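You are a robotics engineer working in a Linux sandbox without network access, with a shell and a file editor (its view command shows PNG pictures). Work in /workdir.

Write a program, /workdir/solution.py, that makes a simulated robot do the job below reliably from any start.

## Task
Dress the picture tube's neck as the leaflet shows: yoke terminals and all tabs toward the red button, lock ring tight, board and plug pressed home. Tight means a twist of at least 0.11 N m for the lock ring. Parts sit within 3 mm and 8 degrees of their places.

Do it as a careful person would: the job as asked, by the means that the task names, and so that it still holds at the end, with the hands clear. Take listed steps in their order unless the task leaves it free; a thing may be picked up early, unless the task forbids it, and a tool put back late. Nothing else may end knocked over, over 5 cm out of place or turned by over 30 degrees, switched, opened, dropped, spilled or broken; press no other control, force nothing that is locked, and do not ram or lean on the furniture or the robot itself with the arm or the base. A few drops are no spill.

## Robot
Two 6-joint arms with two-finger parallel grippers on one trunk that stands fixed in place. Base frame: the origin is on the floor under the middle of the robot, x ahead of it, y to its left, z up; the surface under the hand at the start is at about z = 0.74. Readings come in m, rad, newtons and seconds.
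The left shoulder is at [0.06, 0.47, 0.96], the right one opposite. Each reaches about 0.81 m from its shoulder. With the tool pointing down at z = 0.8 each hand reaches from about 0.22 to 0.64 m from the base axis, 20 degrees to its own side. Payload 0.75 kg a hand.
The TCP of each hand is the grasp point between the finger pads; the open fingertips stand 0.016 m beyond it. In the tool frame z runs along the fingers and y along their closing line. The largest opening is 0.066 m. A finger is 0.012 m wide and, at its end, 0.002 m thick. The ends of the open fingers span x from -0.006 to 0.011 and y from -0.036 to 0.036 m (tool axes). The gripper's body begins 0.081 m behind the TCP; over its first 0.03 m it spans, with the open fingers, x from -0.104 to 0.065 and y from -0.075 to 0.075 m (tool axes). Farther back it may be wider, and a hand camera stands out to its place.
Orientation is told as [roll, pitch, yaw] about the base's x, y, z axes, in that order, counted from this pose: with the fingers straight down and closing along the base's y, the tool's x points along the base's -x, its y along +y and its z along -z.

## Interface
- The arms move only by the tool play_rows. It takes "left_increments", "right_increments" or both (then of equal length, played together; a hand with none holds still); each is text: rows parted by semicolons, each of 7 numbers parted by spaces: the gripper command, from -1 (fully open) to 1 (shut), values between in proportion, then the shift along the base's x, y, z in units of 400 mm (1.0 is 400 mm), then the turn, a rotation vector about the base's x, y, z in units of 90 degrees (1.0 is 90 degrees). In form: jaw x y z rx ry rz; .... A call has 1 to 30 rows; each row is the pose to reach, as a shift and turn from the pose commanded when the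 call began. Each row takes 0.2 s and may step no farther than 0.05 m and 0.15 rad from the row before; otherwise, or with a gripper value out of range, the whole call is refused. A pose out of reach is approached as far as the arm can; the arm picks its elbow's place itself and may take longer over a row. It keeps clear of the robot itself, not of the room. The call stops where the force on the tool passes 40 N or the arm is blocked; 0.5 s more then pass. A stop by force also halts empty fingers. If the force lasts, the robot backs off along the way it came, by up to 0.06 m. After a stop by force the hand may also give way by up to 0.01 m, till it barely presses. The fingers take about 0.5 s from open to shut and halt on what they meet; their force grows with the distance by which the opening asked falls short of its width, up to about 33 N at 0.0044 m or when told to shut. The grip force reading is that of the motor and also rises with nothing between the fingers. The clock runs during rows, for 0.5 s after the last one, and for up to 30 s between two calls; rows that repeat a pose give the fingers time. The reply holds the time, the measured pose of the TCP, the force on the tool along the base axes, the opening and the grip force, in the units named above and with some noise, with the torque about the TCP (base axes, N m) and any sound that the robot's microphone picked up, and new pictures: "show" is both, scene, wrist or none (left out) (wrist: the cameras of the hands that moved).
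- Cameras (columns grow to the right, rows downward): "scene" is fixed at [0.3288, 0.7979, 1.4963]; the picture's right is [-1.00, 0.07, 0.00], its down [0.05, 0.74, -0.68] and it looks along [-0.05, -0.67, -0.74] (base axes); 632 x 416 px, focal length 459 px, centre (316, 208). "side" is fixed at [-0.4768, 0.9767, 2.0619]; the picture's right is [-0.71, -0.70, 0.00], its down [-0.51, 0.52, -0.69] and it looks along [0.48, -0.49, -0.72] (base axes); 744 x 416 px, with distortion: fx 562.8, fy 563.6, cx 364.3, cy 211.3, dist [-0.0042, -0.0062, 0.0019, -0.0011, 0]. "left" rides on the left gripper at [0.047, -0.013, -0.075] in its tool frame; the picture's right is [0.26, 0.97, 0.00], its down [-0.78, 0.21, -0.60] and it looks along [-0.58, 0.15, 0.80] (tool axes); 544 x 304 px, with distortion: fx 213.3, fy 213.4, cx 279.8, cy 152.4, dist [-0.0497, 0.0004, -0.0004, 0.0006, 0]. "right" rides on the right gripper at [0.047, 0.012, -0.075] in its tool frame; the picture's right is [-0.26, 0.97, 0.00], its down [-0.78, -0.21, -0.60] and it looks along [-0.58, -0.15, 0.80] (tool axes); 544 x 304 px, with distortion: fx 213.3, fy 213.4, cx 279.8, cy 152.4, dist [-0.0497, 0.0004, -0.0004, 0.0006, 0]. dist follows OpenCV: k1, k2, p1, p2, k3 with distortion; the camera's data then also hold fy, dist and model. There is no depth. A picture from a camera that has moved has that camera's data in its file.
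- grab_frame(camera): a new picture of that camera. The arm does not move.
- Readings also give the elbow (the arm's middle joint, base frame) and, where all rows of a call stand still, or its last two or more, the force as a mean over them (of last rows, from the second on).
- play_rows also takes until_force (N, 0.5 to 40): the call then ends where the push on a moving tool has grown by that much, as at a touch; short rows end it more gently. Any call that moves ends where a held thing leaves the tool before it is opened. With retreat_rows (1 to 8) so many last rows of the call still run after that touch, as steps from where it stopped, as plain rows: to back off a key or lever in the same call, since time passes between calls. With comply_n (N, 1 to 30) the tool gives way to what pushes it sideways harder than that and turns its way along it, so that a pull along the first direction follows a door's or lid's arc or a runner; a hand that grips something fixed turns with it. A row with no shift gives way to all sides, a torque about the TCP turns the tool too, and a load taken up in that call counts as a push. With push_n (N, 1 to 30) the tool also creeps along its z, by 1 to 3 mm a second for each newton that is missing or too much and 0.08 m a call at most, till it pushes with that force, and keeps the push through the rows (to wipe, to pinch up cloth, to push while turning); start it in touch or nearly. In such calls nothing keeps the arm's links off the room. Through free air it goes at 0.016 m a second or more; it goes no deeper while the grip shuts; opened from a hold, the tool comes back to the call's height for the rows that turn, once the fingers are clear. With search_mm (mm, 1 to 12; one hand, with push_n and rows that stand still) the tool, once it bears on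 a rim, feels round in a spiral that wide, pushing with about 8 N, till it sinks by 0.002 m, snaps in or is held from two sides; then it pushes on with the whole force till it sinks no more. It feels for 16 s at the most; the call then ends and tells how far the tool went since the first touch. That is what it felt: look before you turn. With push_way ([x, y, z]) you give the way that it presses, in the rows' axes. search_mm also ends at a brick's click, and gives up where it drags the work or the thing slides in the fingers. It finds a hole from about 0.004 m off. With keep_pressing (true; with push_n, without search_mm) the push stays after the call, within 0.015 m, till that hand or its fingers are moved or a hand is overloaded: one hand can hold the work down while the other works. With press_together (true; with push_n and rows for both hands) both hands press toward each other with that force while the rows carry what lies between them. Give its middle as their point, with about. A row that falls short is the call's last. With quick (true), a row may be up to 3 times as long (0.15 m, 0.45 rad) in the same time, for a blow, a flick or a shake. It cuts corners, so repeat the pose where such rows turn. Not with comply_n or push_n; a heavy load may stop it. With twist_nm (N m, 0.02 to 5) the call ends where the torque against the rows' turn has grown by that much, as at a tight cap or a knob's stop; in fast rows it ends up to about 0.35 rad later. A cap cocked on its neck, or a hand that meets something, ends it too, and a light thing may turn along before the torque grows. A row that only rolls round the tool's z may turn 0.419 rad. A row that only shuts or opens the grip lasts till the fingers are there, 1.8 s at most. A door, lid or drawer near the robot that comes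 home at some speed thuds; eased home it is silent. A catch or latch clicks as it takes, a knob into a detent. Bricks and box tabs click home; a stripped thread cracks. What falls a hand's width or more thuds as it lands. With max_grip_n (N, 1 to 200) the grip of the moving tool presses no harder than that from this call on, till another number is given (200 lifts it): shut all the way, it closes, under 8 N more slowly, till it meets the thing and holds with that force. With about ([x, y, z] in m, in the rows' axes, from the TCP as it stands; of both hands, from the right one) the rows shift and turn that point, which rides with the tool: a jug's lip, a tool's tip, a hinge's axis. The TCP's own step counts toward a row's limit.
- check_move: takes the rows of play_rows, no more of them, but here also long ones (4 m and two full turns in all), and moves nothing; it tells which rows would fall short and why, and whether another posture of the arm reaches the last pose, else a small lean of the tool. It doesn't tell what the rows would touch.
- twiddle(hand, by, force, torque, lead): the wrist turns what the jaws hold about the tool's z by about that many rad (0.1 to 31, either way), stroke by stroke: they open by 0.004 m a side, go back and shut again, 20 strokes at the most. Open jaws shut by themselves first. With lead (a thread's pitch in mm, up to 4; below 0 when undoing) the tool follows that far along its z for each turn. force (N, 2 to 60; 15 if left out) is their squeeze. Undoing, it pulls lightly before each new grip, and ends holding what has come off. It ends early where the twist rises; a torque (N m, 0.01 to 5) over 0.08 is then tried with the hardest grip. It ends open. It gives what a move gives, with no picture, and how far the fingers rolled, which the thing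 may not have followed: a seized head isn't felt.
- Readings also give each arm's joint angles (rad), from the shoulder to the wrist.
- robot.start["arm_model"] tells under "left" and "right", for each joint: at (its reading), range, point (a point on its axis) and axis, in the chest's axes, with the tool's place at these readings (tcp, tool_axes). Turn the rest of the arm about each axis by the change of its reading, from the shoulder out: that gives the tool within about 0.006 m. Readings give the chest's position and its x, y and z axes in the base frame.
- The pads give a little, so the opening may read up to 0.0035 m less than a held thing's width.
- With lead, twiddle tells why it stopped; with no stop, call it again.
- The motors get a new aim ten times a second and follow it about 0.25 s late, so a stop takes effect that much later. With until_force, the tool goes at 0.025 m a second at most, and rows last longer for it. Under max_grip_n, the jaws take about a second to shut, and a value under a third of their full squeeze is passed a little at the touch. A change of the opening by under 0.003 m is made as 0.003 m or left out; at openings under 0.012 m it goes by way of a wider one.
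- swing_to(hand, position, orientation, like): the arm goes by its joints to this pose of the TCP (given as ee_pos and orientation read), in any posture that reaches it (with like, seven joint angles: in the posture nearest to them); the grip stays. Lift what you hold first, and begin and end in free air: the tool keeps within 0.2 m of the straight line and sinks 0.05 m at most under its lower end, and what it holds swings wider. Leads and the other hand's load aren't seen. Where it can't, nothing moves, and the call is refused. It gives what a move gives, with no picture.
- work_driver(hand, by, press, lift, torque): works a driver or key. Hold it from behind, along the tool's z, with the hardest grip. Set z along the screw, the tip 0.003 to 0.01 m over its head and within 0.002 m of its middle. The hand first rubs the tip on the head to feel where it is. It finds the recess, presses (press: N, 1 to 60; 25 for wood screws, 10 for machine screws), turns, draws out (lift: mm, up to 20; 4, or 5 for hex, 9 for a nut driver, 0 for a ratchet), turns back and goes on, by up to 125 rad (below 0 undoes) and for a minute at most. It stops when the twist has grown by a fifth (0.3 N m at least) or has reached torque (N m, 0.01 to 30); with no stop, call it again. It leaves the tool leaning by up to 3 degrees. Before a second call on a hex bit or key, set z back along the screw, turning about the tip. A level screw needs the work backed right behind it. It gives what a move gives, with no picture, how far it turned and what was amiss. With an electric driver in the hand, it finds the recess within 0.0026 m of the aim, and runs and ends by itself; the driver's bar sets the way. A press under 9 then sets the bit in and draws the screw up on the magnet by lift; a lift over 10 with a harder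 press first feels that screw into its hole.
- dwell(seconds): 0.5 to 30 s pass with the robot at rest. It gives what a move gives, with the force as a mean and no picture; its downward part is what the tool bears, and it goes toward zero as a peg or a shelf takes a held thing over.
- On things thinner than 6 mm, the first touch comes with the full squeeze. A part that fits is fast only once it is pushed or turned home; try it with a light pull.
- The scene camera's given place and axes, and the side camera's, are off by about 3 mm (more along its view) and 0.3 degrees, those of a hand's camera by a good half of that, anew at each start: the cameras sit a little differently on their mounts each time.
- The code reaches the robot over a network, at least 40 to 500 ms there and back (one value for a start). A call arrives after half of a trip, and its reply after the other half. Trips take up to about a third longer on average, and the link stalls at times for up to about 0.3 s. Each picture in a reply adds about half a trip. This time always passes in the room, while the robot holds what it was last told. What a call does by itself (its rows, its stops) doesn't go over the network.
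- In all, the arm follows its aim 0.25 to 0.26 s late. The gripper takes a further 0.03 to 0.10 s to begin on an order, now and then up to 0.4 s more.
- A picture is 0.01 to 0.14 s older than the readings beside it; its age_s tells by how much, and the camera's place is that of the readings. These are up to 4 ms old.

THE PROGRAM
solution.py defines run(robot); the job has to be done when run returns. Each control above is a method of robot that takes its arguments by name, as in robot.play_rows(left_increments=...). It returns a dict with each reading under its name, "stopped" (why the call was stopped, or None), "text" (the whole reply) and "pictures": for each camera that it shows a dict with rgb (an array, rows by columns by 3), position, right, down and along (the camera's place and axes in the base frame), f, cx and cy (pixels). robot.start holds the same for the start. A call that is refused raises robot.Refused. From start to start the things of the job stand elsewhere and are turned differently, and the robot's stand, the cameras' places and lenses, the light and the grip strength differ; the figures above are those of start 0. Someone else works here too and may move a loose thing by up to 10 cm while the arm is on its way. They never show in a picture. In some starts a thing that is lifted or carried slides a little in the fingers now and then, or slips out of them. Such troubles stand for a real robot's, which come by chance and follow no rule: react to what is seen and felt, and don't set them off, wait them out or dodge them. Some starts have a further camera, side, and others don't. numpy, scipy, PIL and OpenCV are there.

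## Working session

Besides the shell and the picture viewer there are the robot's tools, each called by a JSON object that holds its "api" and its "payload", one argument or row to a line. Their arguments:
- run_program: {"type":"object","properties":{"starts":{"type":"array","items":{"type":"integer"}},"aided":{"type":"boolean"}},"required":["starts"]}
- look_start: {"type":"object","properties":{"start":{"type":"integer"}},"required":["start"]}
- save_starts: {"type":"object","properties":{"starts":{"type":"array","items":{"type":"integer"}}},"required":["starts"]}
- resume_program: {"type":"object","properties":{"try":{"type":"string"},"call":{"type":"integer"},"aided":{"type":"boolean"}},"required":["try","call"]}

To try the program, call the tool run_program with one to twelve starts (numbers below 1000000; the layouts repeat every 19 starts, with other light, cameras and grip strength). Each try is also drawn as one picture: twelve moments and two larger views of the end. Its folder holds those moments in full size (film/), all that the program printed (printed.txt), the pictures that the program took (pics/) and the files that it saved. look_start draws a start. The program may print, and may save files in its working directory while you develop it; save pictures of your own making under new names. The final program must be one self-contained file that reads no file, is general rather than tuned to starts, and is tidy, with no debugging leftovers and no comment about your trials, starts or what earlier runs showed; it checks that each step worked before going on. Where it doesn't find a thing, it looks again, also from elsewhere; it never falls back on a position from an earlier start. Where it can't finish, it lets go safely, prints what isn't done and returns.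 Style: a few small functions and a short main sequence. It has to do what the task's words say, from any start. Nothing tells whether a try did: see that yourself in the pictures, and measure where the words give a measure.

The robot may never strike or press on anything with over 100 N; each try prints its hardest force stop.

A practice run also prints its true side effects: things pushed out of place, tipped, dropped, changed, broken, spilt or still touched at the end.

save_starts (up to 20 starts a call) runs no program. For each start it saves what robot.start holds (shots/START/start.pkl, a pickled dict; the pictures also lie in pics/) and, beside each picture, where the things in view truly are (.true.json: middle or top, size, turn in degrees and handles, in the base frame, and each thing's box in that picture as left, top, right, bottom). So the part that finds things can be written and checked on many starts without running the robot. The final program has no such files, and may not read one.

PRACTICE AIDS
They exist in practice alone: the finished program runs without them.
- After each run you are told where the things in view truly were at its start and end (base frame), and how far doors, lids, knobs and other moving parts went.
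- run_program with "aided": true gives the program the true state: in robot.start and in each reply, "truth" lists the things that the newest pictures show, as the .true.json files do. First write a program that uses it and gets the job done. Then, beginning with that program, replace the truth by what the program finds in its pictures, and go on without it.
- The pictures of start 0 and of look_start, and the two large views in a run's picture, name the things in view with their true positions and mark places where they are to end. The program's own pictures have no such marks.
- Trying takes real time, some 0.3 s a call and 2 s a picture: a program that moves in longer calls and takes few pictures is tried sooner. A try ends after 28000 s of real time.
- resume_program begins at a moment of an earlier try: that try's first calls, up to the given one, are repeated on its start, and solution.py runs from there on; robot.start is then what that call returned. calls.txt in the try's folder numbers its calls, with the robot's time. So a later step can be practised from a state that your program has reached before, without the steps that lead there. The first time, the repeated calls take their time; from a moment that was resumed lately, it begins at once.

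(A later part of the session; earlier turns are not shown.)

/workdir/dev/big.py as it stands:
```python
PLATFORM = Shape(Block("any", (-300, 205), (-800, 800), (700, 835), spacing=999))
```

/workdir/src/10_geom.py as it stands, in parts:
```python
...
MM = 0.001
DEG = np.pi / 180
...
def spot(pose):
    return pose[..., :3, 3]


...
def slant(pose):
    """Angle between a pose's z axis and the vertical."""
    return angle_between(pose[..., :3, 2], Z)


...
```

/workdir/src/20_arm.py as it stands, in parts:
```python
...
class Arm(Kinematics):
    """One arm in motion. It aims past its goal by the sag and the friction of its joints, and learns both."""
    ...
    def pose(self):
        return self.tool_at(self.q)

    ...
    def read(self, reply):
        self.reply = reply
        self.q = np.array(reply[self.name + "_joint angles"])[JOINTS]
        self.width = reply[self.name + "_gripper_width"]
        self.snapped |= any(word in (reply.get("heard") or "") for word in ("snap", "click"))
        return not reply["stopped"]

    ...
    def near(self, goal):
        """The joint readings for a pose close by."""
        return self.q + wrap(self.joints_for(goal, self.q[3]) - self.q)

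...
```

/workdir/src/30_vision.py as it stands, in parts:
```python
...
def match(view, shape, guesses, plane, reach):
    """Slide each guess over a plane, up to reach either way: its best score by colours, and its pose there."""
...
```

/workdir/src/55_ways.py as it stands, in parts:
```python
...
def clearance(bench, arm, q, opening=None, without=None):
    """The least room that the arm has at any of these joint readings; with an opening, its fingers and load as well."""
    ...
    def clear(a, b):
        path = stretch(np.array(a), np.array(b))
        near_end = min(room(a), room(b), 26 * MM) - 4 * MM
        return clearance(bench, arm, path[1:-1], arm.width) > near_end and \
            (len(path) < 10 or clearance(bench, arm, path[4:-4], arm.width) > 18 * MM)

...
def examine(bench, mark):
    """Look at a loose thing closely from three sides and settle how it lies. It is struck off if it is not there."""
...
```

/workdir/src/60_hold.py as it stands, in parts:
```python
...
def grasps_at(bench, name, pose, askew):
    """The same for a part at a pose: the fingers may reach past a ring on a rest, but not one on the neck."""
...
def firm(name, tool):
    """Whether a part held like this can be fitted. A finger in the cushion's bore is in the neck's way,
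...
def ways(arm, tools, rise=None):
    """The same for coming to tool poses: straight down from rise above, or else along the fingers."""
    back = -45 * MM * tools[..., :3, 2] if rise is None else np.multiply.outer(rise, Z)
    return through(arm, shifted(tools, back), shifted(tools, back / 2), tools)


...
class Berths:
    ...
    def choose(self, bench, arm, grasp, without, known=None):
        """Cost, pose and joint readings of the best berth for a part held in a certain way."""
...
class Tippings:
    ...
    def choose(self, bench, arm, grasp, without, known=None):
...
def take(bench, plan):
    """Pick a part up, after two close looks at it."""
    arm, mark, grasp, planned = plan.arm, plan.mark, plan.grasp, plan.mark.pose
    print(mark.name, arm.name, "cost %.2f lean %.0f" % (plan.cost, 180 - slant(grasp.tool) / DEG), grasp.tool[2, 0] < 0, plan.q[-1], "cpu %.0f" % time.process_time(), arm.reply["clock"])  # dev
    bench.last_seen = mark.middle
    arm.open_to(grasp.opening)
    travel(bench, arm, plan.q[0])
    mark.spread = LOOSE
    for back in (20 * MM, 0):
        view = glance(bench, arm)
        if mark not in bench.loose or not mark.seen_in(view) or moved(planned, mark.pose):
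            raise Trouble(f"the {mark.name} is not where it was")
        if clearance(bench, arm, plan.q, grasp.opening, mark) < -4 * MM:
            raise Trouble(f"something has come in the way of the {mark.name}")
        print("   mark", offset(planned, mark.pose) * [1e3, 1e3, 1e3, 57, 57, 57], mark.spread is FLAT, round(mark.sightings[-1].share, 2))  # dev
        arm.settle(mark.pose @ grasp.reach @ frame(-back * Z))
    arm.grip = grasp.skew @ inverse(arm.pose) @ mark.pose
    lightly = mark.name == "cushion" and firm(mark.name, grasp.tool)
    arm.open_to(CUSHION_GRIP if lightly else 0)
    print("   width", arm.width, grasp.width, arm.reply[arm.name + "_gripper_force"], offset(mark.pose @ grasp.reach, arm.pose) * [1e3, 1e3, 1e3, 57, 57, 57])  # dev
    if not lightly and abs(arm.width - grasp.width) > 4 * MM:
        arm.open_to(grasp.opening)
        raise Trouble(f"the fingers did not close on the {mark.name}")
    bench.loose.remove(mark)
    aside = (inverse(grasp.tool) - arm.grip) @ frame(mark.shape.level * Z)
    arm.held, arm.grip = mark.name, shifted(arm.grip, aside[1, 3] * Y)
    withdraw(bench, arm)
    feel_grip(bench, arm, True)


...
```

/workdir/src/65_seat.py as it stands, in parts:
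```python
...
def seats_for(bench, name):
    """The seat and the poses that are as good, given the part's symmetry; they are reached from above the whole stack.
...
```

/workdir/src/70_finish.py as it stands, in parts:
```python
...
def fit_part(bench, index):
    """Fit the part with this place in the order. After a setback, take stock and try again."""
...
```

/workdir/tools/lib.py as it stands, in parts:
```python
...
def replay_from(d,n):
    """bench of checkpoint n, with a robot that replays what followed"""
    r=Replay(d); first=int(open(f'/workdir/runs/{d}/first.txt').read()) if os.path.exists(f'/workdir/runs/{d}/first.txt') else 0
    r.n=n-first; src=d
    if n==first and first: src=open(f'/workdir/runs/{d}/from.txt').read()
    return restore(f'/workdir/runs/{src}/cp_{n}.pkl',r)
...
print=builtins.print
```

View /workdir/v/a.png

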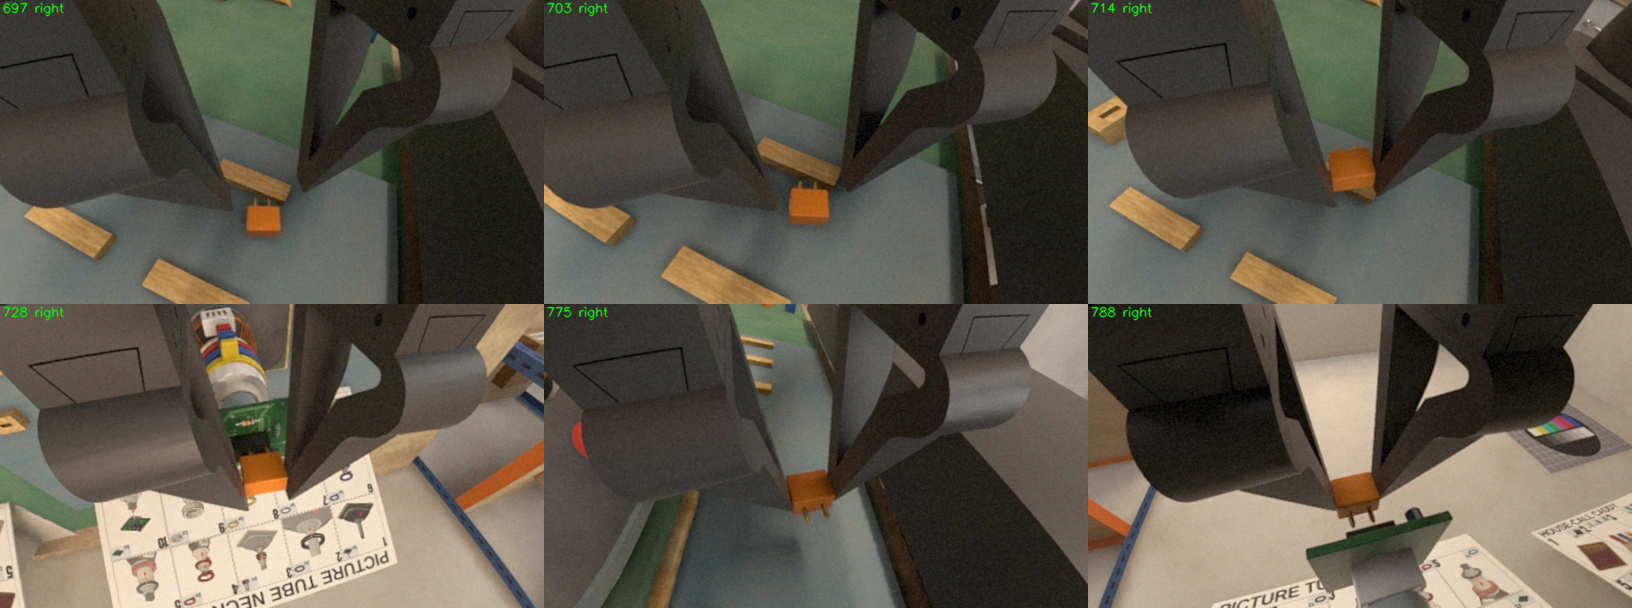

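```bash
cd /workdir/tools; cat lib.py | sed -n 1,80p; cat blk.py
```

```text
import sys,pickle,json,glob,time,os
os.environ['OMP_NUM_THREADS']=os.environ['OPENBLAS_NUM_THREADS']='1'
for _f in sorted(glob.glob('/workdir/'+os.environ.get('SRC','src')+'/*.py')): exec(compile(open(_f).read(),_f,'exec'))
from PIL import Image
cv2.setNumThreads(1)
np.set_printoptions(precision=2,suppress=True,linewidth=220)
def truth(s):
    d={}
    for f in glob.glob(f'/workdir/shots/{s%19}/pics/*.true.json'):
        for t in json.load(open(f))['things']: d[t['name'],tuple(t['centre'])]=t
    return list(d.values())
RINGS={(-.09,.16):'cushion',(-.09,.24):'red ring',(-.09,.315):'blue ring',(-.005,.315):'spacer',(-.09,-.16):'spacer',(-.09,-.235):'blue ring',(-.09,-.31):'yellow ring',(-.005,-.235):'yellow ring',(-.005,-.31):'red ring'}
def true_poses(s):
    T=truth(s); g=lambda n:[t for t in T if t['name']==n][0]
    tb=np.array(g('picture tube')['centre']); out=[('tube',upright([*tb[:2],MAT],np.pi))]
    for k,n in RINGS.items(): out.append((n,upright([*(tb[:2]+k),.756],0 if k in((-.09,.24),(-.09,-.31)) else np.pi)))
    for n,m in(('lock ring','lock ring'),('board','neck board'),('yoke','deflection yoke')):
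        t=g(m); P=upright([*t['centre'][:2],MAT],(t['yaw']-90)*DEG)
        out.append((n,P@frame([-.0025,0,0]) if n=='yoke' else P))
    return out
def overlay(view,items,size=300,zoom=None):
    """items: (shape, pose in camera, others); crop round the first"""
    c=view.project(apply(items[0][1],items[0][0].points)); lo,hi=c.min(0),c.max(0); mid=(lo+hi)/2; half=zoom or max((hi-lo).max()*.62,14); k=size/2/half
    M=np.array([[-k,0,size/2+k*mid[0]],[0,-k,size/2+k*mid[1]]])
    im=(255*np.clip(view.image[...,:3]/235,0,1)**.75)*(0.55+.45*view.image[...,3:])+(1-view.image[...,3:])*[0,0,40]
    im=cv2.warpAffine(im.astype(np.uint8),M,(size,size),flags=cv2.INTER_CUBIC)
    for shape,pose,others in items:
        pts,_,_,px,n,a,b=expected_edges(view,shape,pose,others)
        if len(pts)==0: continue
        sh,ok=find_edges(view,px,n,a,b,2)
        for p,q,o in zip(px,px+n*sh[:,None],ok):
            cv2.circle(im,tuple((M@[*p,1]*4).astype(int)),4,(0,255,255) if o else (255,0,255),-1,cv2.LINE_AA,2)
            if o: cv2.line(im,tuple((M@[*p,1]*4).astype(int)),tuple((M@[*q,1]*4).astype(int)),(255,255,0),1,cv2.LINE_AA,2)
    return im
def label(im,text):
    for i,t in enumerate(text.split('\n')): cv2.putText(im,t,(2,12+13*i),0,.42,(0,255,0),1,cv2.LINE_AA)
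    return im
def sheet(ims,cols=5,name='/workdir/v/a.png'):
    ims=list(ims)+[ims[0]*0]*(-len(ims)%cols)
    Image.fromarray(np.vstack([np.hstack(ims[i:i+cols]) for i in range(0,len(ims),cols)])).save(name)
def records(d):
    out=[]
    with open(f'/workdir/runs/{d}/rec.pkl','rb') as f:
        while True:
            try: n,k,r=pickle.load(f)
            except (EOFError,pickle.UnpicklingError): return out
            out.append((n,k,r))
def decoded(r): return {**r,'pictures':{c:{**p,'rgb':cv2.imdecode(p['rgb'],1)} for c,p in r['pictures'].items()}}
class Replay:
    class Refused(Exception): pass
    class End(Exception): pass
    def __init__(s,d): s.R=records(d); s.start=decoded(s.R[0][2]); s.n=0
    def __getattr__(s,name):
        def call(**k):
            s.n+=1
            if s.n>=len(s.R) or s.R[s.n][0]!=name: raise s.End(f'call {s.n} {name}')
            if isinstance(s.R[s.n][2],str): raise s.Refused(s.R[s.n][2])
            return decoded(s.R[s.n][2])
        return call
def compare(bench,s):
    TP=true_poses(s); t=[x for x in truth(s) if 'plug' in x['name']][0]; TP.append(('plug',upright(t['centre'],t['yaw']*DEG)))
    shift=spot(bench.tube.pose)-spot(TP[0][1]) if bench.tube else 0*Z; print(' tube shift',shift*1e3,'missing',bench.missing()); 
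    T=bench.tube.pose@inverse(TP[0][1]) if bench.tube else np.eye(4)
    for m in bench.loose+bench.stack:
        P=min([T@P for n,P in TP if n==m.name],key=lambda P:length(spot(P)-spot(m.pose)))
        if m.name=='plug': o=np.r_[(spot(m.pose@frame(4*MM*Z))-spot(P))*1e3,slant(m.pose)/DEG-t['tilt'],m.pose[2,1]/DEG,wrap(np.arctan2(m.pose[1,1],m.pose[0,1])-t['yaw']*DEG,np.pi)/DEG]
        else: o=offset(P,m.pose)*[1e3,1e3,1e3,57,57,57]; o[5]=wrap(o[5],m.shape.period*57.3) if m.shape.period else 0
        if length(o[:3])>1.5 or length(o[3:])>3 or len(m.sightings)<2 or os.environ.get('ALL'): print(f'   {m.name:12s} n={len(m.sightings)}',o.round(1),'flat' if m.spread is FLAT else 'loose')
exec(open('/workdir/dev/rec.py').read())
def replay_from(d,n):
    """bench of checkpoint n, with a robot that replays what followed"""
    r=Replay(d); first=int(open(f'/workdir/runs/{d}/first.txt').read()) if os.path.exists(f'/workdir/runs/{d}/first.txt') else 0
    r.n=n-first; src=d
    if n==first and first: src=open(f'/workdir/runs/{d}/from.txt').read()
    return restore(f'/workdir/runs/{src}/cp_{n}.pkl',r)
np.set_printoptions(precision=2,suppress=True,linewidth=220)
print=builtins.print
from lib import *
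import lib
exec(open('/workdir/dev/big.py').read(),lib.__dict__)
b=replay_from('060_start181',707)
_s=Arm.settle
def settle(arm,goal,within=.7*MM):
    try: _s(arm,goal,within)
    except Trouble:
        print('blocked: goal-pose',(spot(goal)-spot(arm.pose))*1e3,arm.reply['right_force'],b.robot.n)
        for nm,T in (('goal',goal),('now',arm.pose)):
            P=apply(T,fingers(arm.width).points); H=apply(T,HAND.points)
            d=JOB_BOARD.distance(frame(spot(b.tube.pose)),P); i=d.argmin()
            print(' ',nm,'finger-board %.1f'%(d[i]*1e3),P[i]*1e3,'lowest',P[P[:,2].argmin()]*1e3,'hand low',H[H[:,2].argmin()]*1e3,[round(s.distance(p,P).min()*1e3) for s,p in b.fixtures if s.distance(p,P).min()<.03],T[:3,2],T[:3,1])
        raise
Arm.settle=settle
try: fit_part(b,12)
except Exception as e: print('end',repr(e))
```

```bash
cd /workdir/tools; cat > pl1.py <<'EOF'
from lib import *
import lib
b=replay_from('063_start227',686)
m=[m for m in b.loose if m.name=='plug'][0]
examine(b,m)
seats=seats_for(b,'plug')
opts=[g for g in grasps_at(b,'plug',m.pose,False)]
print(len(opts),sum(firm('plug',g.tool) for g in opts), m.pose, m.middle)
for g in opts:
    lean=180-slant(g.tool)/DEG
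    if g.spare<0.01: continue
    for arm in b.arms[1:]:
        c,q=ways(arm,(m.pose@g.reach)[None])
        if c[0]<np.inf and firm('plug',g.tool):
            print(arm.name,'lean %.0f'%lean,g.tool[2,0]<0,'w %.0f'%(g.width*1e3),'cost %.2f way %.2f'%(g.cost,c[0]),'clear %.1f %.1f'%(clearance(b,arm,q[0][-1],g.width,m)*1e3,clearance(b,arm,q[0],g.opening,m)*1e3),'seat',seats.choose(b,arm,g,m,{})[0])
EOF
SRC=old/src_063 python3 pl1.py 2>&1 | tail -40
```

```text
   identify [(210, np.float64(-0.0)), (212, np.float64(-0.0)), (207, np.float64(-0.0)), (190, np.float64(0.0)), (134, np.float64(0.0)), (217, np.float64(0.0)), (183, np.float64(-0.0)), (209, np.float64(-0.0)), (208, np.float64(0.0)), (211, np.float64(-0.0))]
   examined plug [ 262.95 -296.19  753.99] slant 90 [np.float64(0.8), np.float64(0.84), np.float64(0.92)]
100 46 [[-0.11  0.93 -0.36  0.26]
 [-0.04  0.36  0.93 -0.3 ]
 [ 0.99  0.12  0.    0.75]
 [ 0.    0.    0.    1.  ]] [ 0.26 -0.29  0.75]
right lean 135 False w 20 cost 2.41 way 0.00 clear -0.9 -0.5 seat inf
right lean 128 False w 20 cost 2.41 way 0.00 clear -2.9 -2.9 seat inf
right lean 98 False w 20 cost 0.89 way 0.37 clear -5.5 -5.5 seat 0.0
right lean 90 False w 20 cost 0.78 way 0.21 clear -3.0 -3.0 seat 0.0
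right lean 83 False w 20 cost 0.67 way 0.01 clear -6.6 -6.6 seat 0.0
right lean 53 False w 20 cost 1.44 way 0.05 clear -31.6 -31.6 seat 0.0
right lean 45 False w 20 cost 1.41 way 0.18 clear -41.7 -41.7 seat 0.0
right lean 45 True w 20 cost 1.41 way 0.00 clear -42.9 -44.5 seat 0.0
right lean 53 True w 20 cost 1.44 way 0.00 clear -38.1 -38.2 seat 0.0
right lean 83 True w 20 cost 0.67 way 0.01 clear -7.4 -7.4 seat 0.0
right lean 90 True w 20 cost 0.78 way 0.20 clear -3.0 -3.0 seat 0.0
right lean 98 True w 20 cost 0.89 way 0.36 clear -5.4 -5.4 seat 0.0
right lean 128 True w 20 cost 2.41 way 0.08 clear -1.4 -1.4 seat inf
right lean 135 True w 20 cost 2.41 way 0.61 clear -0.3 -0.3 seat inf
```

```bash
cd /workdir; cat src/40_map.py | sed -n 1,75p; python3 - <<'EOF'
import glob,re
for f in sorted(glob.glob('runs/0[4-6]*/log.txt')):
    if int(f[5:8])<52: continue
    L=open(f).read().split('\n')
    idx=[i for i,l in enumerate(L) if re.match(r'plug (left|right) cost',l)]
    out=[]
    for a,b in zip(idx,idx[1:]+[len(L)]):
        seg=L[a:b]; m=re.match(r'plug (\w)\w+ cost ([\d.]+) lean (\d+) (\w)',L[a])
        n=sum('entered' in l for l in seg); w=[l for l in seg if l.strip().startswith('work')]; p=[l for l in seg if l.strip().startswith('press')]
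        sn='W%s'%w[-1].split()[1] if w and 'True' in w[-1] else 'P%s'%p[-1].split()[1] if p and 'True' in p[-1] else '-'
        blind=any('shift [-0. -0. -0.]' in l for l in seg if 'miss' in l)
        out.append(f"{m[1]}{m[3]}{m[4]} e{n} {sn}{' blind' if blind else ''}")
    if out: print(f[5:-8],int(f[14:-8].replace('start','').lstrip('t'))%19 if 0 else '', out)
EOF
```

```text
# ---------------------------------------------------------------- where things are

MAT = 0.748
LEVELS = MAT + np.array([0, 8, -8]) * MM  # the job board, the rests on it, the table beside it
FLAT = np.array([60 * MM, 60 * MM, 0.2 * MM, 0.2 * DEG, 0.2 * DEG, 1.0])
LOOSE = np.array([60 * MM, 60 * MM, 8 * MM, 15 * DEG, 15 * DEG, 1.0])


def lying(name):
    """How a thing lies on a spot at the origin."""
    return frame((-8 * MM, 0, 6 * MM), turn(Y, np.pi / 2)) if name == "plug" else frame()


@functools.cache
def attitudes(name):
    """Rotations that cover all the ways in which a thing could lie. Rings look the same upside down."""
    shape, step = SHAPES[name], 22.5 * DEG
    return np.array([turn(Z, toward) @ turn(Y, tip) @ turn(Z, spin)
                     for tip in np.arange(5 if shape.height < 13 * MM else 9) * step
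                     for toward in np.linspace(0, 2 * np.pi, 1 + int(15.5 * np.sin(tip) + 0.01), endpoint=False)
                     for spin in np.arange(0, max(shape.period, step) - 1e-6, step)])


@dataclass(eq=False)
class Mark:
    """A thing at rest, seen in one picture or more. spread: how far it may be from the expected pose."""
    name: str
    pose: np.ndarray
    expected: np.ndarray
    spread: np.ndarray
    sightings: list = field(default_factory=list)
    votes: np.ndarray = 0.0  # how well the pictures so far agree with each way that it might be turned
    examined: bool = False  # whether close pictures have settled how it lies
    home: bool = False  # whether it has been screwed or pressed home

    @property
    def shape(self):
        return SHAPES[self.name]

    @property
    def middle(self):
        return spot(self.pose @ frame(self.shape.level * Z))

    def note(self, sighting):
        """Keep a sighting in place of any from the same spot, and only so many in all."""
        kept = [s for s in self.sightings if s.arm is not sighting.arm or abs(s.q - sighting.q).max() > 0.04]
        self.sightings = kept[:8] + kept[8:][-8:] + [sighting]

    def reset(self, pose):
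        """Start afresh at another pose."""
        self.pose, self.expected, self.sightings = pose, pose, []

    def seen_in(self, view):
        return any(sighting.q is view.q for sighting in self.sightings)

    def lay_flat(self):
        """Take the thing to lie flat from now on, if it nearly does on one of the known levels."""
        foot = self.pose @ inverse(lying(self.name))
        level = LEVELS[abs(LEVELS - foot[2, 3]).argmin()]
        if abs(level - foot[2, 3]) < 3.5 * MM and slant(foot) < 6 * DEG:
            self.expected, self.spread = upright([*foot[:2, 3], level], heading(foot)) @ lying(self.name), FLAT


def level_offset(mark, pose):
    """Like offset, but in level axes whichever way the thing lies."""
    level = frame(spot(mark.expected))
    return offset(level, pose @ inverse(mark.expected) @ level)


def sighting_misfits(arm, pairs):
    """Misfits of (mark, sighting) pairs, and their slopes along the arm's errors and the marks' nudges."""
    marks, seen, base, slope, q = map(np.array, zip(*[(mark.pose, s.pose, s.base, s.slope, s.q) for mark, s in pairs]))

    def misfit(steps):
052_start111  ['r60F e1 -']
052_start112  ['r75F e0 -', 'l53F e1 -']
052_start113  ['r90F e1 -']
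052_start116  ['r68F e7 -']
052_start127  ['r60T e1 -']
053_start133  ['r68T e0 -', 'l53F e1 -']
053_start136  ['r60T e1 P16']
053_start137  ['r60F e0 -', 'l53F e1 -', 'l53F e1 -', 'l68F e1 -']
053_start140  ['r90T e0 -', 'l53F e2 -', 'l53F e1 -', 'l60F e2 -', 'l75F e1 -', 'l53F e1 -', 'l83F e1 -']
058_start154  ['r68F e0 -', 'l53F e1 W12']
058_start157  ['r60F e1 W20']
058_start158  ['r60T e1 W16']
058_start159  ['r90T e0 -', 'l60F e1 W12']
058_start161  ['r83F e1 W16']
058_start162  ['r68T e1 W16']
058_start164  ['r98T e1 W16 blind']
058_start166  ['r53F e0 -', 'l53F e1 W12']
059_start172  ['r83T e1 W12']
059_start173  ['r68T e0 -', 'l53F e3 W12']
059_start176  ['r60F e1 W16']
059_start177  ['r60T e1 W16']
059_start180  ['r83F e1 W12']
059_start183  ['r98T e1 W20 blind']
059_start185  ['r45F e0 -', 'l60F e1 W16']
059_start186  ['r75F e1 W16']
060_start181  ['r60F e0 -', 'r60F e0 -', 'r60F e0 -', 'r53F e0 -', 'r75F e1 W20']
061_start190  ['r68T e0 -', 'r75T e0 -', 'l60T e1 W24']
061_start201  ['r60T e0 -', 'r158T e0 -', 'r83T e1 W16 blind']
063_start217  ['r60T e1 W12']
063_start219  ['r68T e1 W12 blind']
063_start220  ['r53T e0 -', 'r60F e1 W16']
063_start222  ['r53F e2 W16']
063_start225  ['r60F e1 W16']
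063_start226  ['r83F e0 -', 'l75T e1 W16 blind']
063_start227  ['r90F e0 -', 'r98T e3 - blind']
063_start228  ['r90T e0 -', 'l60F e1 W12']
063_start231  ['r60T e2 W12']
063_start232  ['r68F e0 -', 'l75F e1 W12']
063_start235  ['r75F e0 -', 'r90T e0 -', 'l68T e0 -', 'l45F e1 W12']
```

```bash
cd /workdir; for s in 217 219 220 222 225 226 228 231 232 235; do echo "#### $s $((s%19))"; grep -n -B3 "^Setback" runs/063_start$s/log.txt | cut -c1-150 | sed 's/np.float64//g'; done
```

```text
#### 217 8
#### 219 10
37-   seated [0.07 0.32 0.16] tilt 0.6 spin 8.9 [0.9  0.94 0.76 0.83 0.83]
38-   seated [0.1  0.3  0.06] tilt 0.5 spin 8.9 [0.9  0.94 0.76 0.83 0.83 0.8 ]
39-   seated [0.09 0.28 0.04] tilt 0.5 spin 8.9 [0.9  0.94 0.76 0.83 0.83 0.8  0.8 ]
40:Setback: the yoke is not seen to sit right.
#### 220 11
23-   shoulder 61 1.0
24-   shoulder 64 1.0
25-   shoulder 59 1.0
26:Setback: the cushion is not seen to sit right.
27-   examined cushion [327.19  55.23 818.97] slant 0 [(0.58), (0.6)]
28-   direct 6.45619340257435 ferry inf 3 152.349296942
29-cushion left cost 6.46 lean 40 True [ 0.83  0.42  1.96  1.25  0.45 -1.73] cpu 152 348.4
30:Setback: the cushion is not where it was.
--
204-   press 20 [-2.6, -5.6, 14.5] [ 0.95 -0.03 -0.19] True
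205-== checkpoint 736 plug cpu 281
206-plug right cost 0.24 lean 53 True [0.25 0.5  2.21 0.72 0.94 0.47] cpu 281 1434.5
207:Setback: the plug is not where it was.
#### 222 13
159-   stroke 166 True rolled 166 [-1.2, -1.4, 11.7] [0.08, -0.02, 0.1] 0.0398 tip 897.3 [('defl', [0.373, -0.001, 0.867], -91.0, 0), ('lock', [0.375,
160-   stroke 166 True rolled 165 [-5.6, -8.9, 9.3] [0.15, -0.16, 0.1] 0.0408 tip 900.8 [('defl', [0.372, 0.0, 0.867], -91.0, 0), ('lock', [0.375, 0.0
161-   stroke 166 True rolled 166 [-0.6, -1.1, 11.4] [0.07, -0.19, 0.07] 0.0398 tip 898.8 [('defl', [0.372, 0.0, 0.867], -91.0, 0), ('lock', [0.375, 0
162:Setback: the right arm does not get to its place.
#### 225 16
#### 226 17
#### 228 0
23-   shoulder 60 1.0
24-   shoulder 64 1.0
25-   shoulder 60 1.0
26:Setback: the cushion is not seen to sit right.
--
207-   direct 2.6512702221871516 ferry 0.24983344539232977 48 301.585536863
208-board right cost 0.25 lean 23 True [ 0.86  1.08  0.81 -0.34  1.05  1.06] cpu 302 1541.4
209-   mark [ 0.05  0.15 -0.31 -0.06 -0.04  0.04] True 0.78
210:Setback: the right arm does not get to its place.
#### 231 3
96-   mark [-0.08 -0.07  0.02 -0.03 -0.    0.  ] True 0.87
97-   width 0.0435 0.045 27.0 [ 0.15 -0.88 -0.01  0.21 -0.07 -0.22]
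98-   grip [0.9] 1 0.9 [ 0.33  0.02 -0.71  1.14  0.66 -0.16] 0.0435
99:Setback: the left arm does not get to its place.
#### 232 4
#### 235 7
189-   direct inf ferry 5.467275719653596 48 193.318531704
190-plug right cost 5.47 lean 75 False [ 0.69  1.09  0.74 -0.16  1.46  2.36] cpu 193 912.7
191-   mark [ 0.69 -0.08  0.02  0.12  1.59  0.45] True 0.85
192:Setback: the plug is not where it was.
--
200-   examined plug [438.49 -73.64 753.32] slant 89 [(0.9), (0.85), (0.9)]
201-plug left cost 1.07 lean 68 True [ 1.01  1.11  0.76 -0.16  0.94 -2.51] cpu 239 1308.9
202-   mark [ 0.24 -0.07  0.14  0.23 -0.63 -0.21] True 0.9
203:Setback: the left arm does not get to its place.
```

```bash
cd /workdir; sed -n 12,62p runs/063_start220/log.txt | cut -c1-170 | sed 's/np.float64//g'; echo; sed -n 12,45p runs/063_start228/log.txt | cut -c1-170| sed 's/np.float64//g'; echo; sed -n 22,60p runs/063_start219/log.txt | cut -c1-170| sed 's/np.float64//g'
```

```text
== checkpoint 91 cushion cpu 88
cushion left cost 1.25 lean 40 True [ 0.77  0.67  1.79  0.36  1.31 -2.82] cpu 97 210.1
   mark [-0.06  0.1   0.13 -0.48  0.13 -0.  ] True 0.68
   mark [-0.02  0.1   0.1  -0.02  0.03 -0.  ] True 0.53
   width 0.0444 0.055 2.7 [ 0.6  -0.02  0.16 -0.03  0.13 -0.05]
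   cushion [0.33]
   miss [ 0.84 -1.07 -0.96 -0.31 -0.3   0.38] shift [-0. -0. -0.]
   down [ 0.23  0.31 -0.93  0.14 -0.3  -0.06] 5.6 [0.2, -1.1, -1.7]
   shoulder 60 0.941311
   shoulder 64 1.0
   shoulder 62 1.0
   shoulder 61 1.0
   shoulder 64 1.0
   shoulder 59 1.0
Setback: the cushion is not seen to sit right.
   examined cushion [327.19  55.23 818.97] slant 0 [(0.58), (0.6)]
   direct 6.45619340257435 ferry inf 3 152.349296942
cushion left cost 6.46 lean 40 True [ 0.83  0.42  1.96  1.25  0.45 -1.73] cpu 152 348.4
Setback: the cushion is not where it was.
   examined cushion [326.05  54.28 816.67] slant 0 []
   found cushion 0.6 [236.47 212.5  756.  ] 4.360906611182069e-15
   examined cushion [236.26 212.2  756.34] slant 1 [(0.64), (0.75), (0.7)]
cushion left cost 1.75 lean 16 True [ 0.86  0.43  2.09  0.27  0.84 -2.63] cpu 185 430.0
   mark [ 0.08  0.01  0.19 -0.62 -0.21  0.  ] True 0.81
   mark [ 0.1   0.01 -0.01 -0.04  0.    0.  ] True 0.71
   width 0.0467 0.055 1.2 [ 1.02 -0.1   0.61  0.02 -0.02 -0.1 ]
   cushion [0.47]
   miss [ 0.14 -0.06  0.05 -0.04  0.01  0.06] shift [-0.02  0.21 -0.06]
   down [-1.01 -1.    0.23 -0.23  0.12 -0.21] 5.8 [3.9, -5.8, -0.9]
   shoulder 63 0.00937413
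== checkpoint 214 yoke cpu 189
yoke left cost 0.00 lean 8 True [ 0.5   0.22  2.12  0.18  0.86 -2.21] cpu 191 484.2
   mark [ 0.17  0.31 -0.03  0.41 -0.43 -0.55] True 0.86
   mark [-0.1   0.1   0.01  0.07 -0.03 -0.91] True 0.79
   width 0.0287 0.03 28.8 [ 0.16  0.18  0.57 -0.09  0.01  0.16]
   grip [0.78] 1 0.78 [ 0.37 -0.14 -0.12 -0.14 -1.21  0.46] 0.0287
   grip [0.77 0.76] 2 0.76 [ 0.  0. -0.  0.  0.  0.] 0.0287
   miss [-0.63 -0.    0.93  0.06  0.   -0.1 ] shift [-0.06  0.01 -0.46]
   miss [-1.58 -0.05 -0.2   0.21  0.04  0.2 ] shift [-0.83 -0.52  0.08]
   miss [ 1.08  0.19  1.89  0.04 -0.07 -0.29] shift [-0.31 -0.14 -0.14]
   miss [-0.13  0.02 -0.57  0.02 -0.04  0.11] shift [-0.77 -0.06 -0.01]
   entered [-0.23 -0.89 -7.51 -0.46  0.39  0.57] share 0.76 tipped 0.7 [0.2, 0.8, -2.0]
   down [-0.48 -0.76  1.47 -0.12 -0.25  0.06] -64.8 [-0.3, 1.5, 0.4]
   seated [0.08 0.14 0.57] tilt 1.4 spin -0.2 [0.86 0.76]
== checkpoint 261 red ring cpu 195
red ring left cost 0.03 lean 16 True [ 0.66  0.31  2.34  0.3   0.71 -2.68] cpu 196 559.5
   mark [-0.11  0.09 -0.24  0.19  0.55  0.1 ] True 0.95
   mark [-0.02 -0.09  0.03 -0.01  0.02 -0.01] True 0.87
   width 0.0435 0.045 28.9 [-0.16 -0.04  0.43 -0.05  0.14  0.06]
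   grip [0.91] 1 0.91 [ 0.01  0.07 -0.71 -1.42 -0.59  0.47] 0.0435
   grip [0.85 0.8 ] 2 0.8 [ 0. -0.  0.  0. -0. -0.] 0.0435

cushion left cost 0.82 lean 40 True [ 0.38  0.72  1.71  0.22  1.39 -2.92] cpu 60 130.6
   mark [-0.1  -0.04 -0.    1.03 -0.69 -0.  ] True 0.8
   mark [-0.08 -0.1   0.08  0.02 -0.07 -0.  ] True 0.71
   width 0.0474 0.055 0.8 [-0.62 -0.18 -0.31  0.15 -0.1   0.12]
   cushion [0.53]
  [84] text: heard: thud
   miss [-0.26  0.57 -1.46 -0.12 -0.08 -0.27] shift [-0. -0. -0.]
   down [-0.83 -0.41 -1.8  -0.15 -0.19  0.39] 4.4 [0.8, -0.2, -1.8]
   shoulder 61 0.59050465
   shoulder 65 0.9938536
   shoulder 60 1.0
   shoulder 60 1.0
   shoulder 64 1.0
   shoulder 60 1.0
Setback: the cushion is not seen to sit right.
   examined cushion [426.27 147.14 822.78] slant 1 [(0.6)]
   found cushion 0.35 [424.7  236.65 778.15] 89.87447925202993
   examined cushion [429.43 232.88 771.53] slant 57 [(0.69), (0.51)]
   direct 6.2195448033208285 ferry 1.4724967830916347 5 128.322189485
cushion left cost 1.47 lean 16 False [ 0.28  0.51  2.13  1.29  0.7  -2.62] cpu 128 276.8
   mark [ 0.02  0.05  0.04 -0.51 -0.57 -0.  ] False 0.56
   mark [ 0.07 -0.02  0.21 -1.15 -1.05 -0.  ] False 0.52
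   width 0.0082 0.0087 25.7 [-0.12 -0.6  -0.38 -0.04  0.01 -0.16]
REFUSED swing_to it found no way there; nothing moved
   examined cushion [340.47 306.42 756.15] slant 0 [(0.7), (0.75), (0.79)]
cushion left cost 0.83 lean 40 True [ 0.95  0.51  2.18 -0.92  0.91  2.54] cpu 147 385.3
   mark [ 0.1   0.17  0.09  0.22 -0.02 -0.  ] True 0.7
   mark [ 0.17  0.3   0.02 -0.   -0.02 -0.  ] True 0.63
   width 0.0473 0.055 1.2 [-0.19  1.44  0.84 -0.2   0.1   0.15]
   cushion [0.69]
   miss [-0.28 -0.4   0.98  0.02 -0.17  0.18] shift [-0. -0. -0.]
   down [ 0.15 -0.36 -0.92 -0.28 -0.   -0.2 ] 5.1 [0.0, -1.8, -0.4]
   shoulder 60 0.0
== checkpoint 194 yoke cpu 155

yoke left cost 0.02 lean 15 True [ 0.78  0.48  1.73 -0.28  1.13  2.3 ] cpu 74 213.9
   mark [ 0.03 -0.    0.7   0.23 -0.29 -0.27] True 0.94
   mark [-0.14  0.04  0.06  0.07 -0.   -0.37] True 0.93
   width 0.0296 0.03 28.2 [-0.05 -0.31 -0.17  0.06 -0.    0.04]
   grip [0.83] 1 0.83 [ 0.74  0.21 -1.29  0.2  -0.91  0.6 ] 0.0296
   grip [0.85 0.38] 2 0.85 [ 1.42 -0.01  0.96 -1.23 -0.51 -4.42] 0.0292
   miss [-1.13 -0.97  0.03  0.47  0.51  4.71] shift [-0.83 -0.36 -0.04]
   grip [0.89 0.87] 2 0.87 [ 0. -0.  0. -0.  0.  0.] 0.0292
   miss [ 0.87 -1.71 -0.61 -0.15 -0.09  0.24] shift [ 0.3  -0.65  0.22]
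   miss [-0.38 -0.16  0.41  0.08  0.09  0.05] shift [ 0.16 -0.71  0.21]
   entered [-1.63  0.94 -6.83 -0.17  0.21  0.69] share 0.88 tipped 0.7 [6.8, -9.6, 0.8]
   down [-0.46  2.23  1.56  0.3  -0.07  0.42] -65.4 [1.3, -2.0, -2.1]
   seated [0.02 0.29 0.21] tilt 0.4 spin 8.7 [0.9  0.94]
   seated [0.04 0.34 0.42] tilt 0.6 spin 8.6 [0.9  0.94 0.76]
   seated [0.01 0.31 0.42] tilt 0.6 spin 8.7 [0.9  0.94 0.76 0.83]
   seated [0.07 0.32 0.16] tilt 0.6 spin 8.9 [0.9  0.94 0.76 0.83 0.83]
   seated [0.1  0.3  0.06] tilt 0.5 spin 8.9 [0.9  0.94 0.76 0.83 0.83 0.8 ]
   seated [0.09 0.28 0.04] tilt 0.5 spin 8.9 [0.9  0.94 0.76 0.83 0.83 0.8  0.8 ]
Setback: the yoke is not seen to sit right.
   examined yoke [376.16  -4.1  826.18] slant 0 [(0.76), (0.77), (0.88)]
yoke left cost 0.02 lean 15 True [ 1.    0.64  1.15 -0.09  1.12  0.1 ] cpu 121 385.0
   mark [ 0.02 -0.12 -0.41  0.09  0.02 -0.09] False 0.91
   mark [-0.06 -0.16 -0.81  0.23  0.17 -0.13] False 0.8
   width 0.0288 0.03 27.8 [-0.35 -0.24  0.42  0.02 -0.14  0.07]
   grip [0.67 0.09 0.09 0.67 0.6  0.18] 35 0.67 [ 0.73  0.05  0.73 -0.33 -1.17  0.34] 0.0288
   grip [0.73 0.68] 2 0.68 [ 0.  0.  0.  0. -0.  0.] 0.0288
   miss [-1.66  1.14  1.75  0.12  0.15 -0.09] shift [-1.69  0.39 -0.34]
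   grip [0.74 0.67] 2 0.67 [ 0.  0.  0.  0. -0.  0.] 0.0288
   miss [ 1.08 -1.64  0.58 -0.33 -0.04 -0.03] shift [-1.64  0.08 -0.27]
   miss [-2.2  -1.08  1.09 -0.11  0.05  0.26] shift [-1.65  0.16 -0.34]
   miss [ 1.58 -1.05 -1.   -0.1   0.    0.14] shift [-0. -0. -0.]
   miss [-0.38 -0.41 -0.89 -0.18 -0.1   0.15] shift [-0. -0. -0.]
   entered [-0.14  0.1  -5.53 -0.04 -0.08  0.06] share 0.75 tipped 0.2 [-6.4, 7.9, -6.1]
   down [-0.03 -0.22  1.89  0.02  0.13 -0.  ] -65.5 [-3.5, 5.1, -1.0]
   seated [-0.12  0.21  0.88] tilt 0.3 spin -0.3 [0.84 0.86]
== checkpoint 212 red ring cpu 126
red ring right cost 0.00 lean 8 True [ 0.51  0.36  2.21 -0.15  0.44  0.72] cpu 127 339.5
   mark [0.11 0.   0.16 0.16 0.18 0.09] True 0.98
   mark [ 0.14  0.04  0.05 -0.    0.    0.11] True 0.97
```

```bash
cd /workdir; cat > tools/st.py <<'EOF'
"""st.py run cp index: replay fit_part and print the steps of every settle that fails"""
from lib import *
import lib
d,cp,i=sys.argv[1],int(sys.argv[2]),int(sys.argv[3])
b=replay_from(d,cp)
_s,_g=Arm.settle,Arm.go
log=[]
def go(arm,goal,*a,**k):
    r=_g(arm,goal,*a,**k); log.append((b.robot.n,(spot(goal)-spot(arm.pose))*1e3,(arm.near(goal)-arm.q)*1e3,arm.reply[arm.name+'_force'],arm.lag*1e3,arm.friction*1e3)); return r
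def settle(arm,goal,within=.7*MM):
    log.clear(); log.append((b.robot.n,(spot(goal)-spot(arm.pose))*1e3,(arm.near(goal)-arm.q)*1e3))
    try: _s(arm,goal,within)
    except Trouble:
        for l in log: print(*[np.round(x,1) for x in l])
        print('clear',clearance(b,arm,arm.q,arm.width)*1e3,arm.q)
        raise SystemExit
Arm.settle,Arm.go=settle,go
lib.print=lambda *a,**k:None
try: fit_part(b,i)
except Exception as e: print('end',repr(e))
EOF
cd tools; grep checkpoint ../runs/063_start228/log.txt | tail -2;  grep checkpoint ../runs/063_start235/log.txt | tail -1; grep checkpoint ../runs/063_start222/log.txt | tail -3; sed -n 1,99p ../runs/063_start231/log.txt | grep checkpoint | tail -1
```

```text
== checkpoint 783 board cpu 278
== checkpoint 896 plug cpu 355
== checkpoint 693 plug cpu 184
== checkpoint 466 lock ring cpu 151
== checkpoint 722 board cpu 172
== checkpoint 783 plug cpu 201
== checkpoint 288 blue ring cpu 100
```

```bash
cd /workdir/tools; export SRC=old/src_063; (python3 st.py 063_start228 783 11 2>&1 | tail -9; python3 st.py 063_start222 466 10 2>&1 | tail -9) > /tmp/a.txt & (python3 st.py 063_start235 693 12 2>&1 | tail -9; python3 st.py 063_start231 288 6 2>&1 | tail -9) > /tmp/b.txt; wait; cut -c1-230 /tmp/a.txt /tmp/b.txt
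```

```text
798 [ 1.7  2.3 -2.6] [  0.5  13.3 -16.5  -1.5  -2.7   0.3] [-7.4 -8.1 -0.2] [ 0.5  5.6 -2.1 -2.7 -0.1  5.5] [4.3 4.6 2.5 2.8 4.6 6.2]
799 [1.5 1.9 3.1] [ 0.5 -0.7 -7.5 -1.5 -0.7 -3.7] [-2.8 -3.1 -2.5] [ 0.5  5.3 -5.9 -3.4 -0.5  5.5] [4.3 4.4 3.6 3.  4.7 6.2]
800 [-0.4 -0.8 -0.9] [ 0.5 -0.7  4.5 -3.5 -0.7 -3.7] [-3.8 -4.5 -0.5] [ 0.5  5.3 -3.6 -5.2 -0.5  5.5] [4.3 4.4 2.9 3.6 4.7 6.2]
801 [-0.6  0.7 -0.9] [ 0.5 -0.7  4.5  2.5 -6.7 -3.7] [-7.  -7.7  0.1] [ 0.5  5.3 -1.4 -3.9 -0.5  5.5] [4.3 4.4 3.6 3.2 4.7 6.2]
802 [0.3 1.  1.3] [ 0.5 -0.7 -2.5  0.5 -0.7 -4.7] [-5.4 -5.2 -0.5] [ 0.5  5.3 -2.6 -3.7 -0.8  5.5] [4.3 4.4 3.2 3.3 4.8 6.2]
803 [-1.5 -0.7 -0.5] [ 0.5 -0.7  1.5  3.5  6.3 -4.7] [ 6.2  7.4 -1. ] [ 0.5  5.3 -1.9 -3.7 -0.8  3.1] [4.3 4.4 3.  3.3 4.8 6.9]
804 [1.4 1.7 3. ] [ 0.5 -0.7 -7.5 -1.5  0.3 -3.7] [-5.3 -5.9  0.3] [ 0.5  5.3 -5.6 -4.4 -0.7  1.3] [4.3 4.4 1.9 3.  4.9 7.4]
805 [-2.5 -1.7 -3.1] [ 0.5 -0.7  9.5  3.5  2.3 -3.7] [3.3 3.7 0. ] [ 0.5  5.3 -0.9 -2.7 -0.7  1.3] [4.3 4.4 0.5 2.5 4.9 7.4]
clear 9.310001907239775 [ 0.87  1.02  0.85 -0.34  1.05  1.07]
end AttributeError("'function' object has no attribute 'get'")
756 [-0.7  1.4 -2.8] [ 1.   3.6  1.3 -4.5  3.3  1. ] [-1.1  3.1 -0.3] [ 2.5  5.3 -3.9  0.6  2.5  2.5] [5.4 1.4 0.6 0.5 7.5 7.9]
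757 [ 1.6 -2.   4.8] [-1.  -7.4  1.3  0.5 -8.7  1. ] [-2.6  3.4 -2.3] [ 2.   1.6 -3.3  0.9 -1.8  2.5] [5.3 0.3 0.8 0.4 6.2 7.9]
758 [ 0.9  1.4 -1.8] [ -1.    8.6 -12.7  -3.5  14.3   1. ] [ 2.3 -2.6 -1. ] [ 1.5  5.9 -9.3  0.9  4.2  2.5] [5.4 0.  0.  0.4 4.4 7.9]
759 [0.6 0.4 2.4] [-1.  -2.4 -3.7  0.5  7.3  1. ] [  7.  -10.   -1.8] [  1.    4.7 -11.1   1.1   7.8   2.5] [5.6 0.  0.6 0.3 5.5 7.9]
760 [ 0.6  0.7 -1.7] [-1.   3.6 -1.7 -1.5  0.3 -2. ] [-4.9  9.1 -0.2] [  0.5   6.5 -12.    1.1   8.    2.5] [5.7 0.  0.8 0.3 5.5 7.9]
761 [-0.2  0.7 -2.8] [-1.   3.6  1.3  2.5 -1.7 -6. ] [-5.1  6.9 -0.7] [ -0.    8.3 -11.3   2.4   8.    2.5] [5.9 0.5 0.6 0.3 5.5 7.9]
762 [-2.4 -1.1  4.7] [  3.  -14.4  13.3   3.5  -3.7  -6. ] [  8.  -11.3  -2.2] [ 1.5  2.3 -5.3  4.1  6.2 -0.5] [5.4 0.  2.4 0.8 6.1 8.8]
763 [3.2 1.9 2.7] [-4.  -3.4 -1.7 -6.5  5.3  3. ] [ 3.2 -4.6 -1.8] [-0.5  0.6 -6.2  0.9  8.8  1. ] [4.8 0.5 2.2 0.3 5.3 8.3]
clear 5.896929096519959 [ 1.01  1.05  0.81 -0.15  0.95 -2.52]
307 [ -0.7   1.2 -10.1] [ -0.1  -2.2  37.6   0.2 -24.3  -1.3]
308 [-0.3 -0.3 -2.8] [-0.1  8.8 -7.4  2.2  5.7 -1.3] [-6.7 11.3 -2.9] [-1.3  5.7 -5.6 -4.3  1.4  2.6] [3.7 0.  0.6 4.3 3.  5.2]
309 [ 0.  -0.  -2.8] [-0.1 -0.2  9.6  0.2 -8.3 -1.3] [-6.3  8.9 -1.9] [-1.3  5.6 -0.8 -4.2 -2.8  2.6] [3.7 0.  0.  4.3 1.7 5.2]
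310 [-0.3  0.5 -2.5] [-0.1 -0.2  8.6  0.2 -4.3 -1.3] [-6.2  7.5 -3.1] [-1.3  5.6  3.5 -4.2 -4.9  2.6] [3.7 0.  1.3 4.3 2.4 5.2]
clear 12.528167941547862 [ 1.    0.82  0.64 -0.11  1.64  1.04]
```

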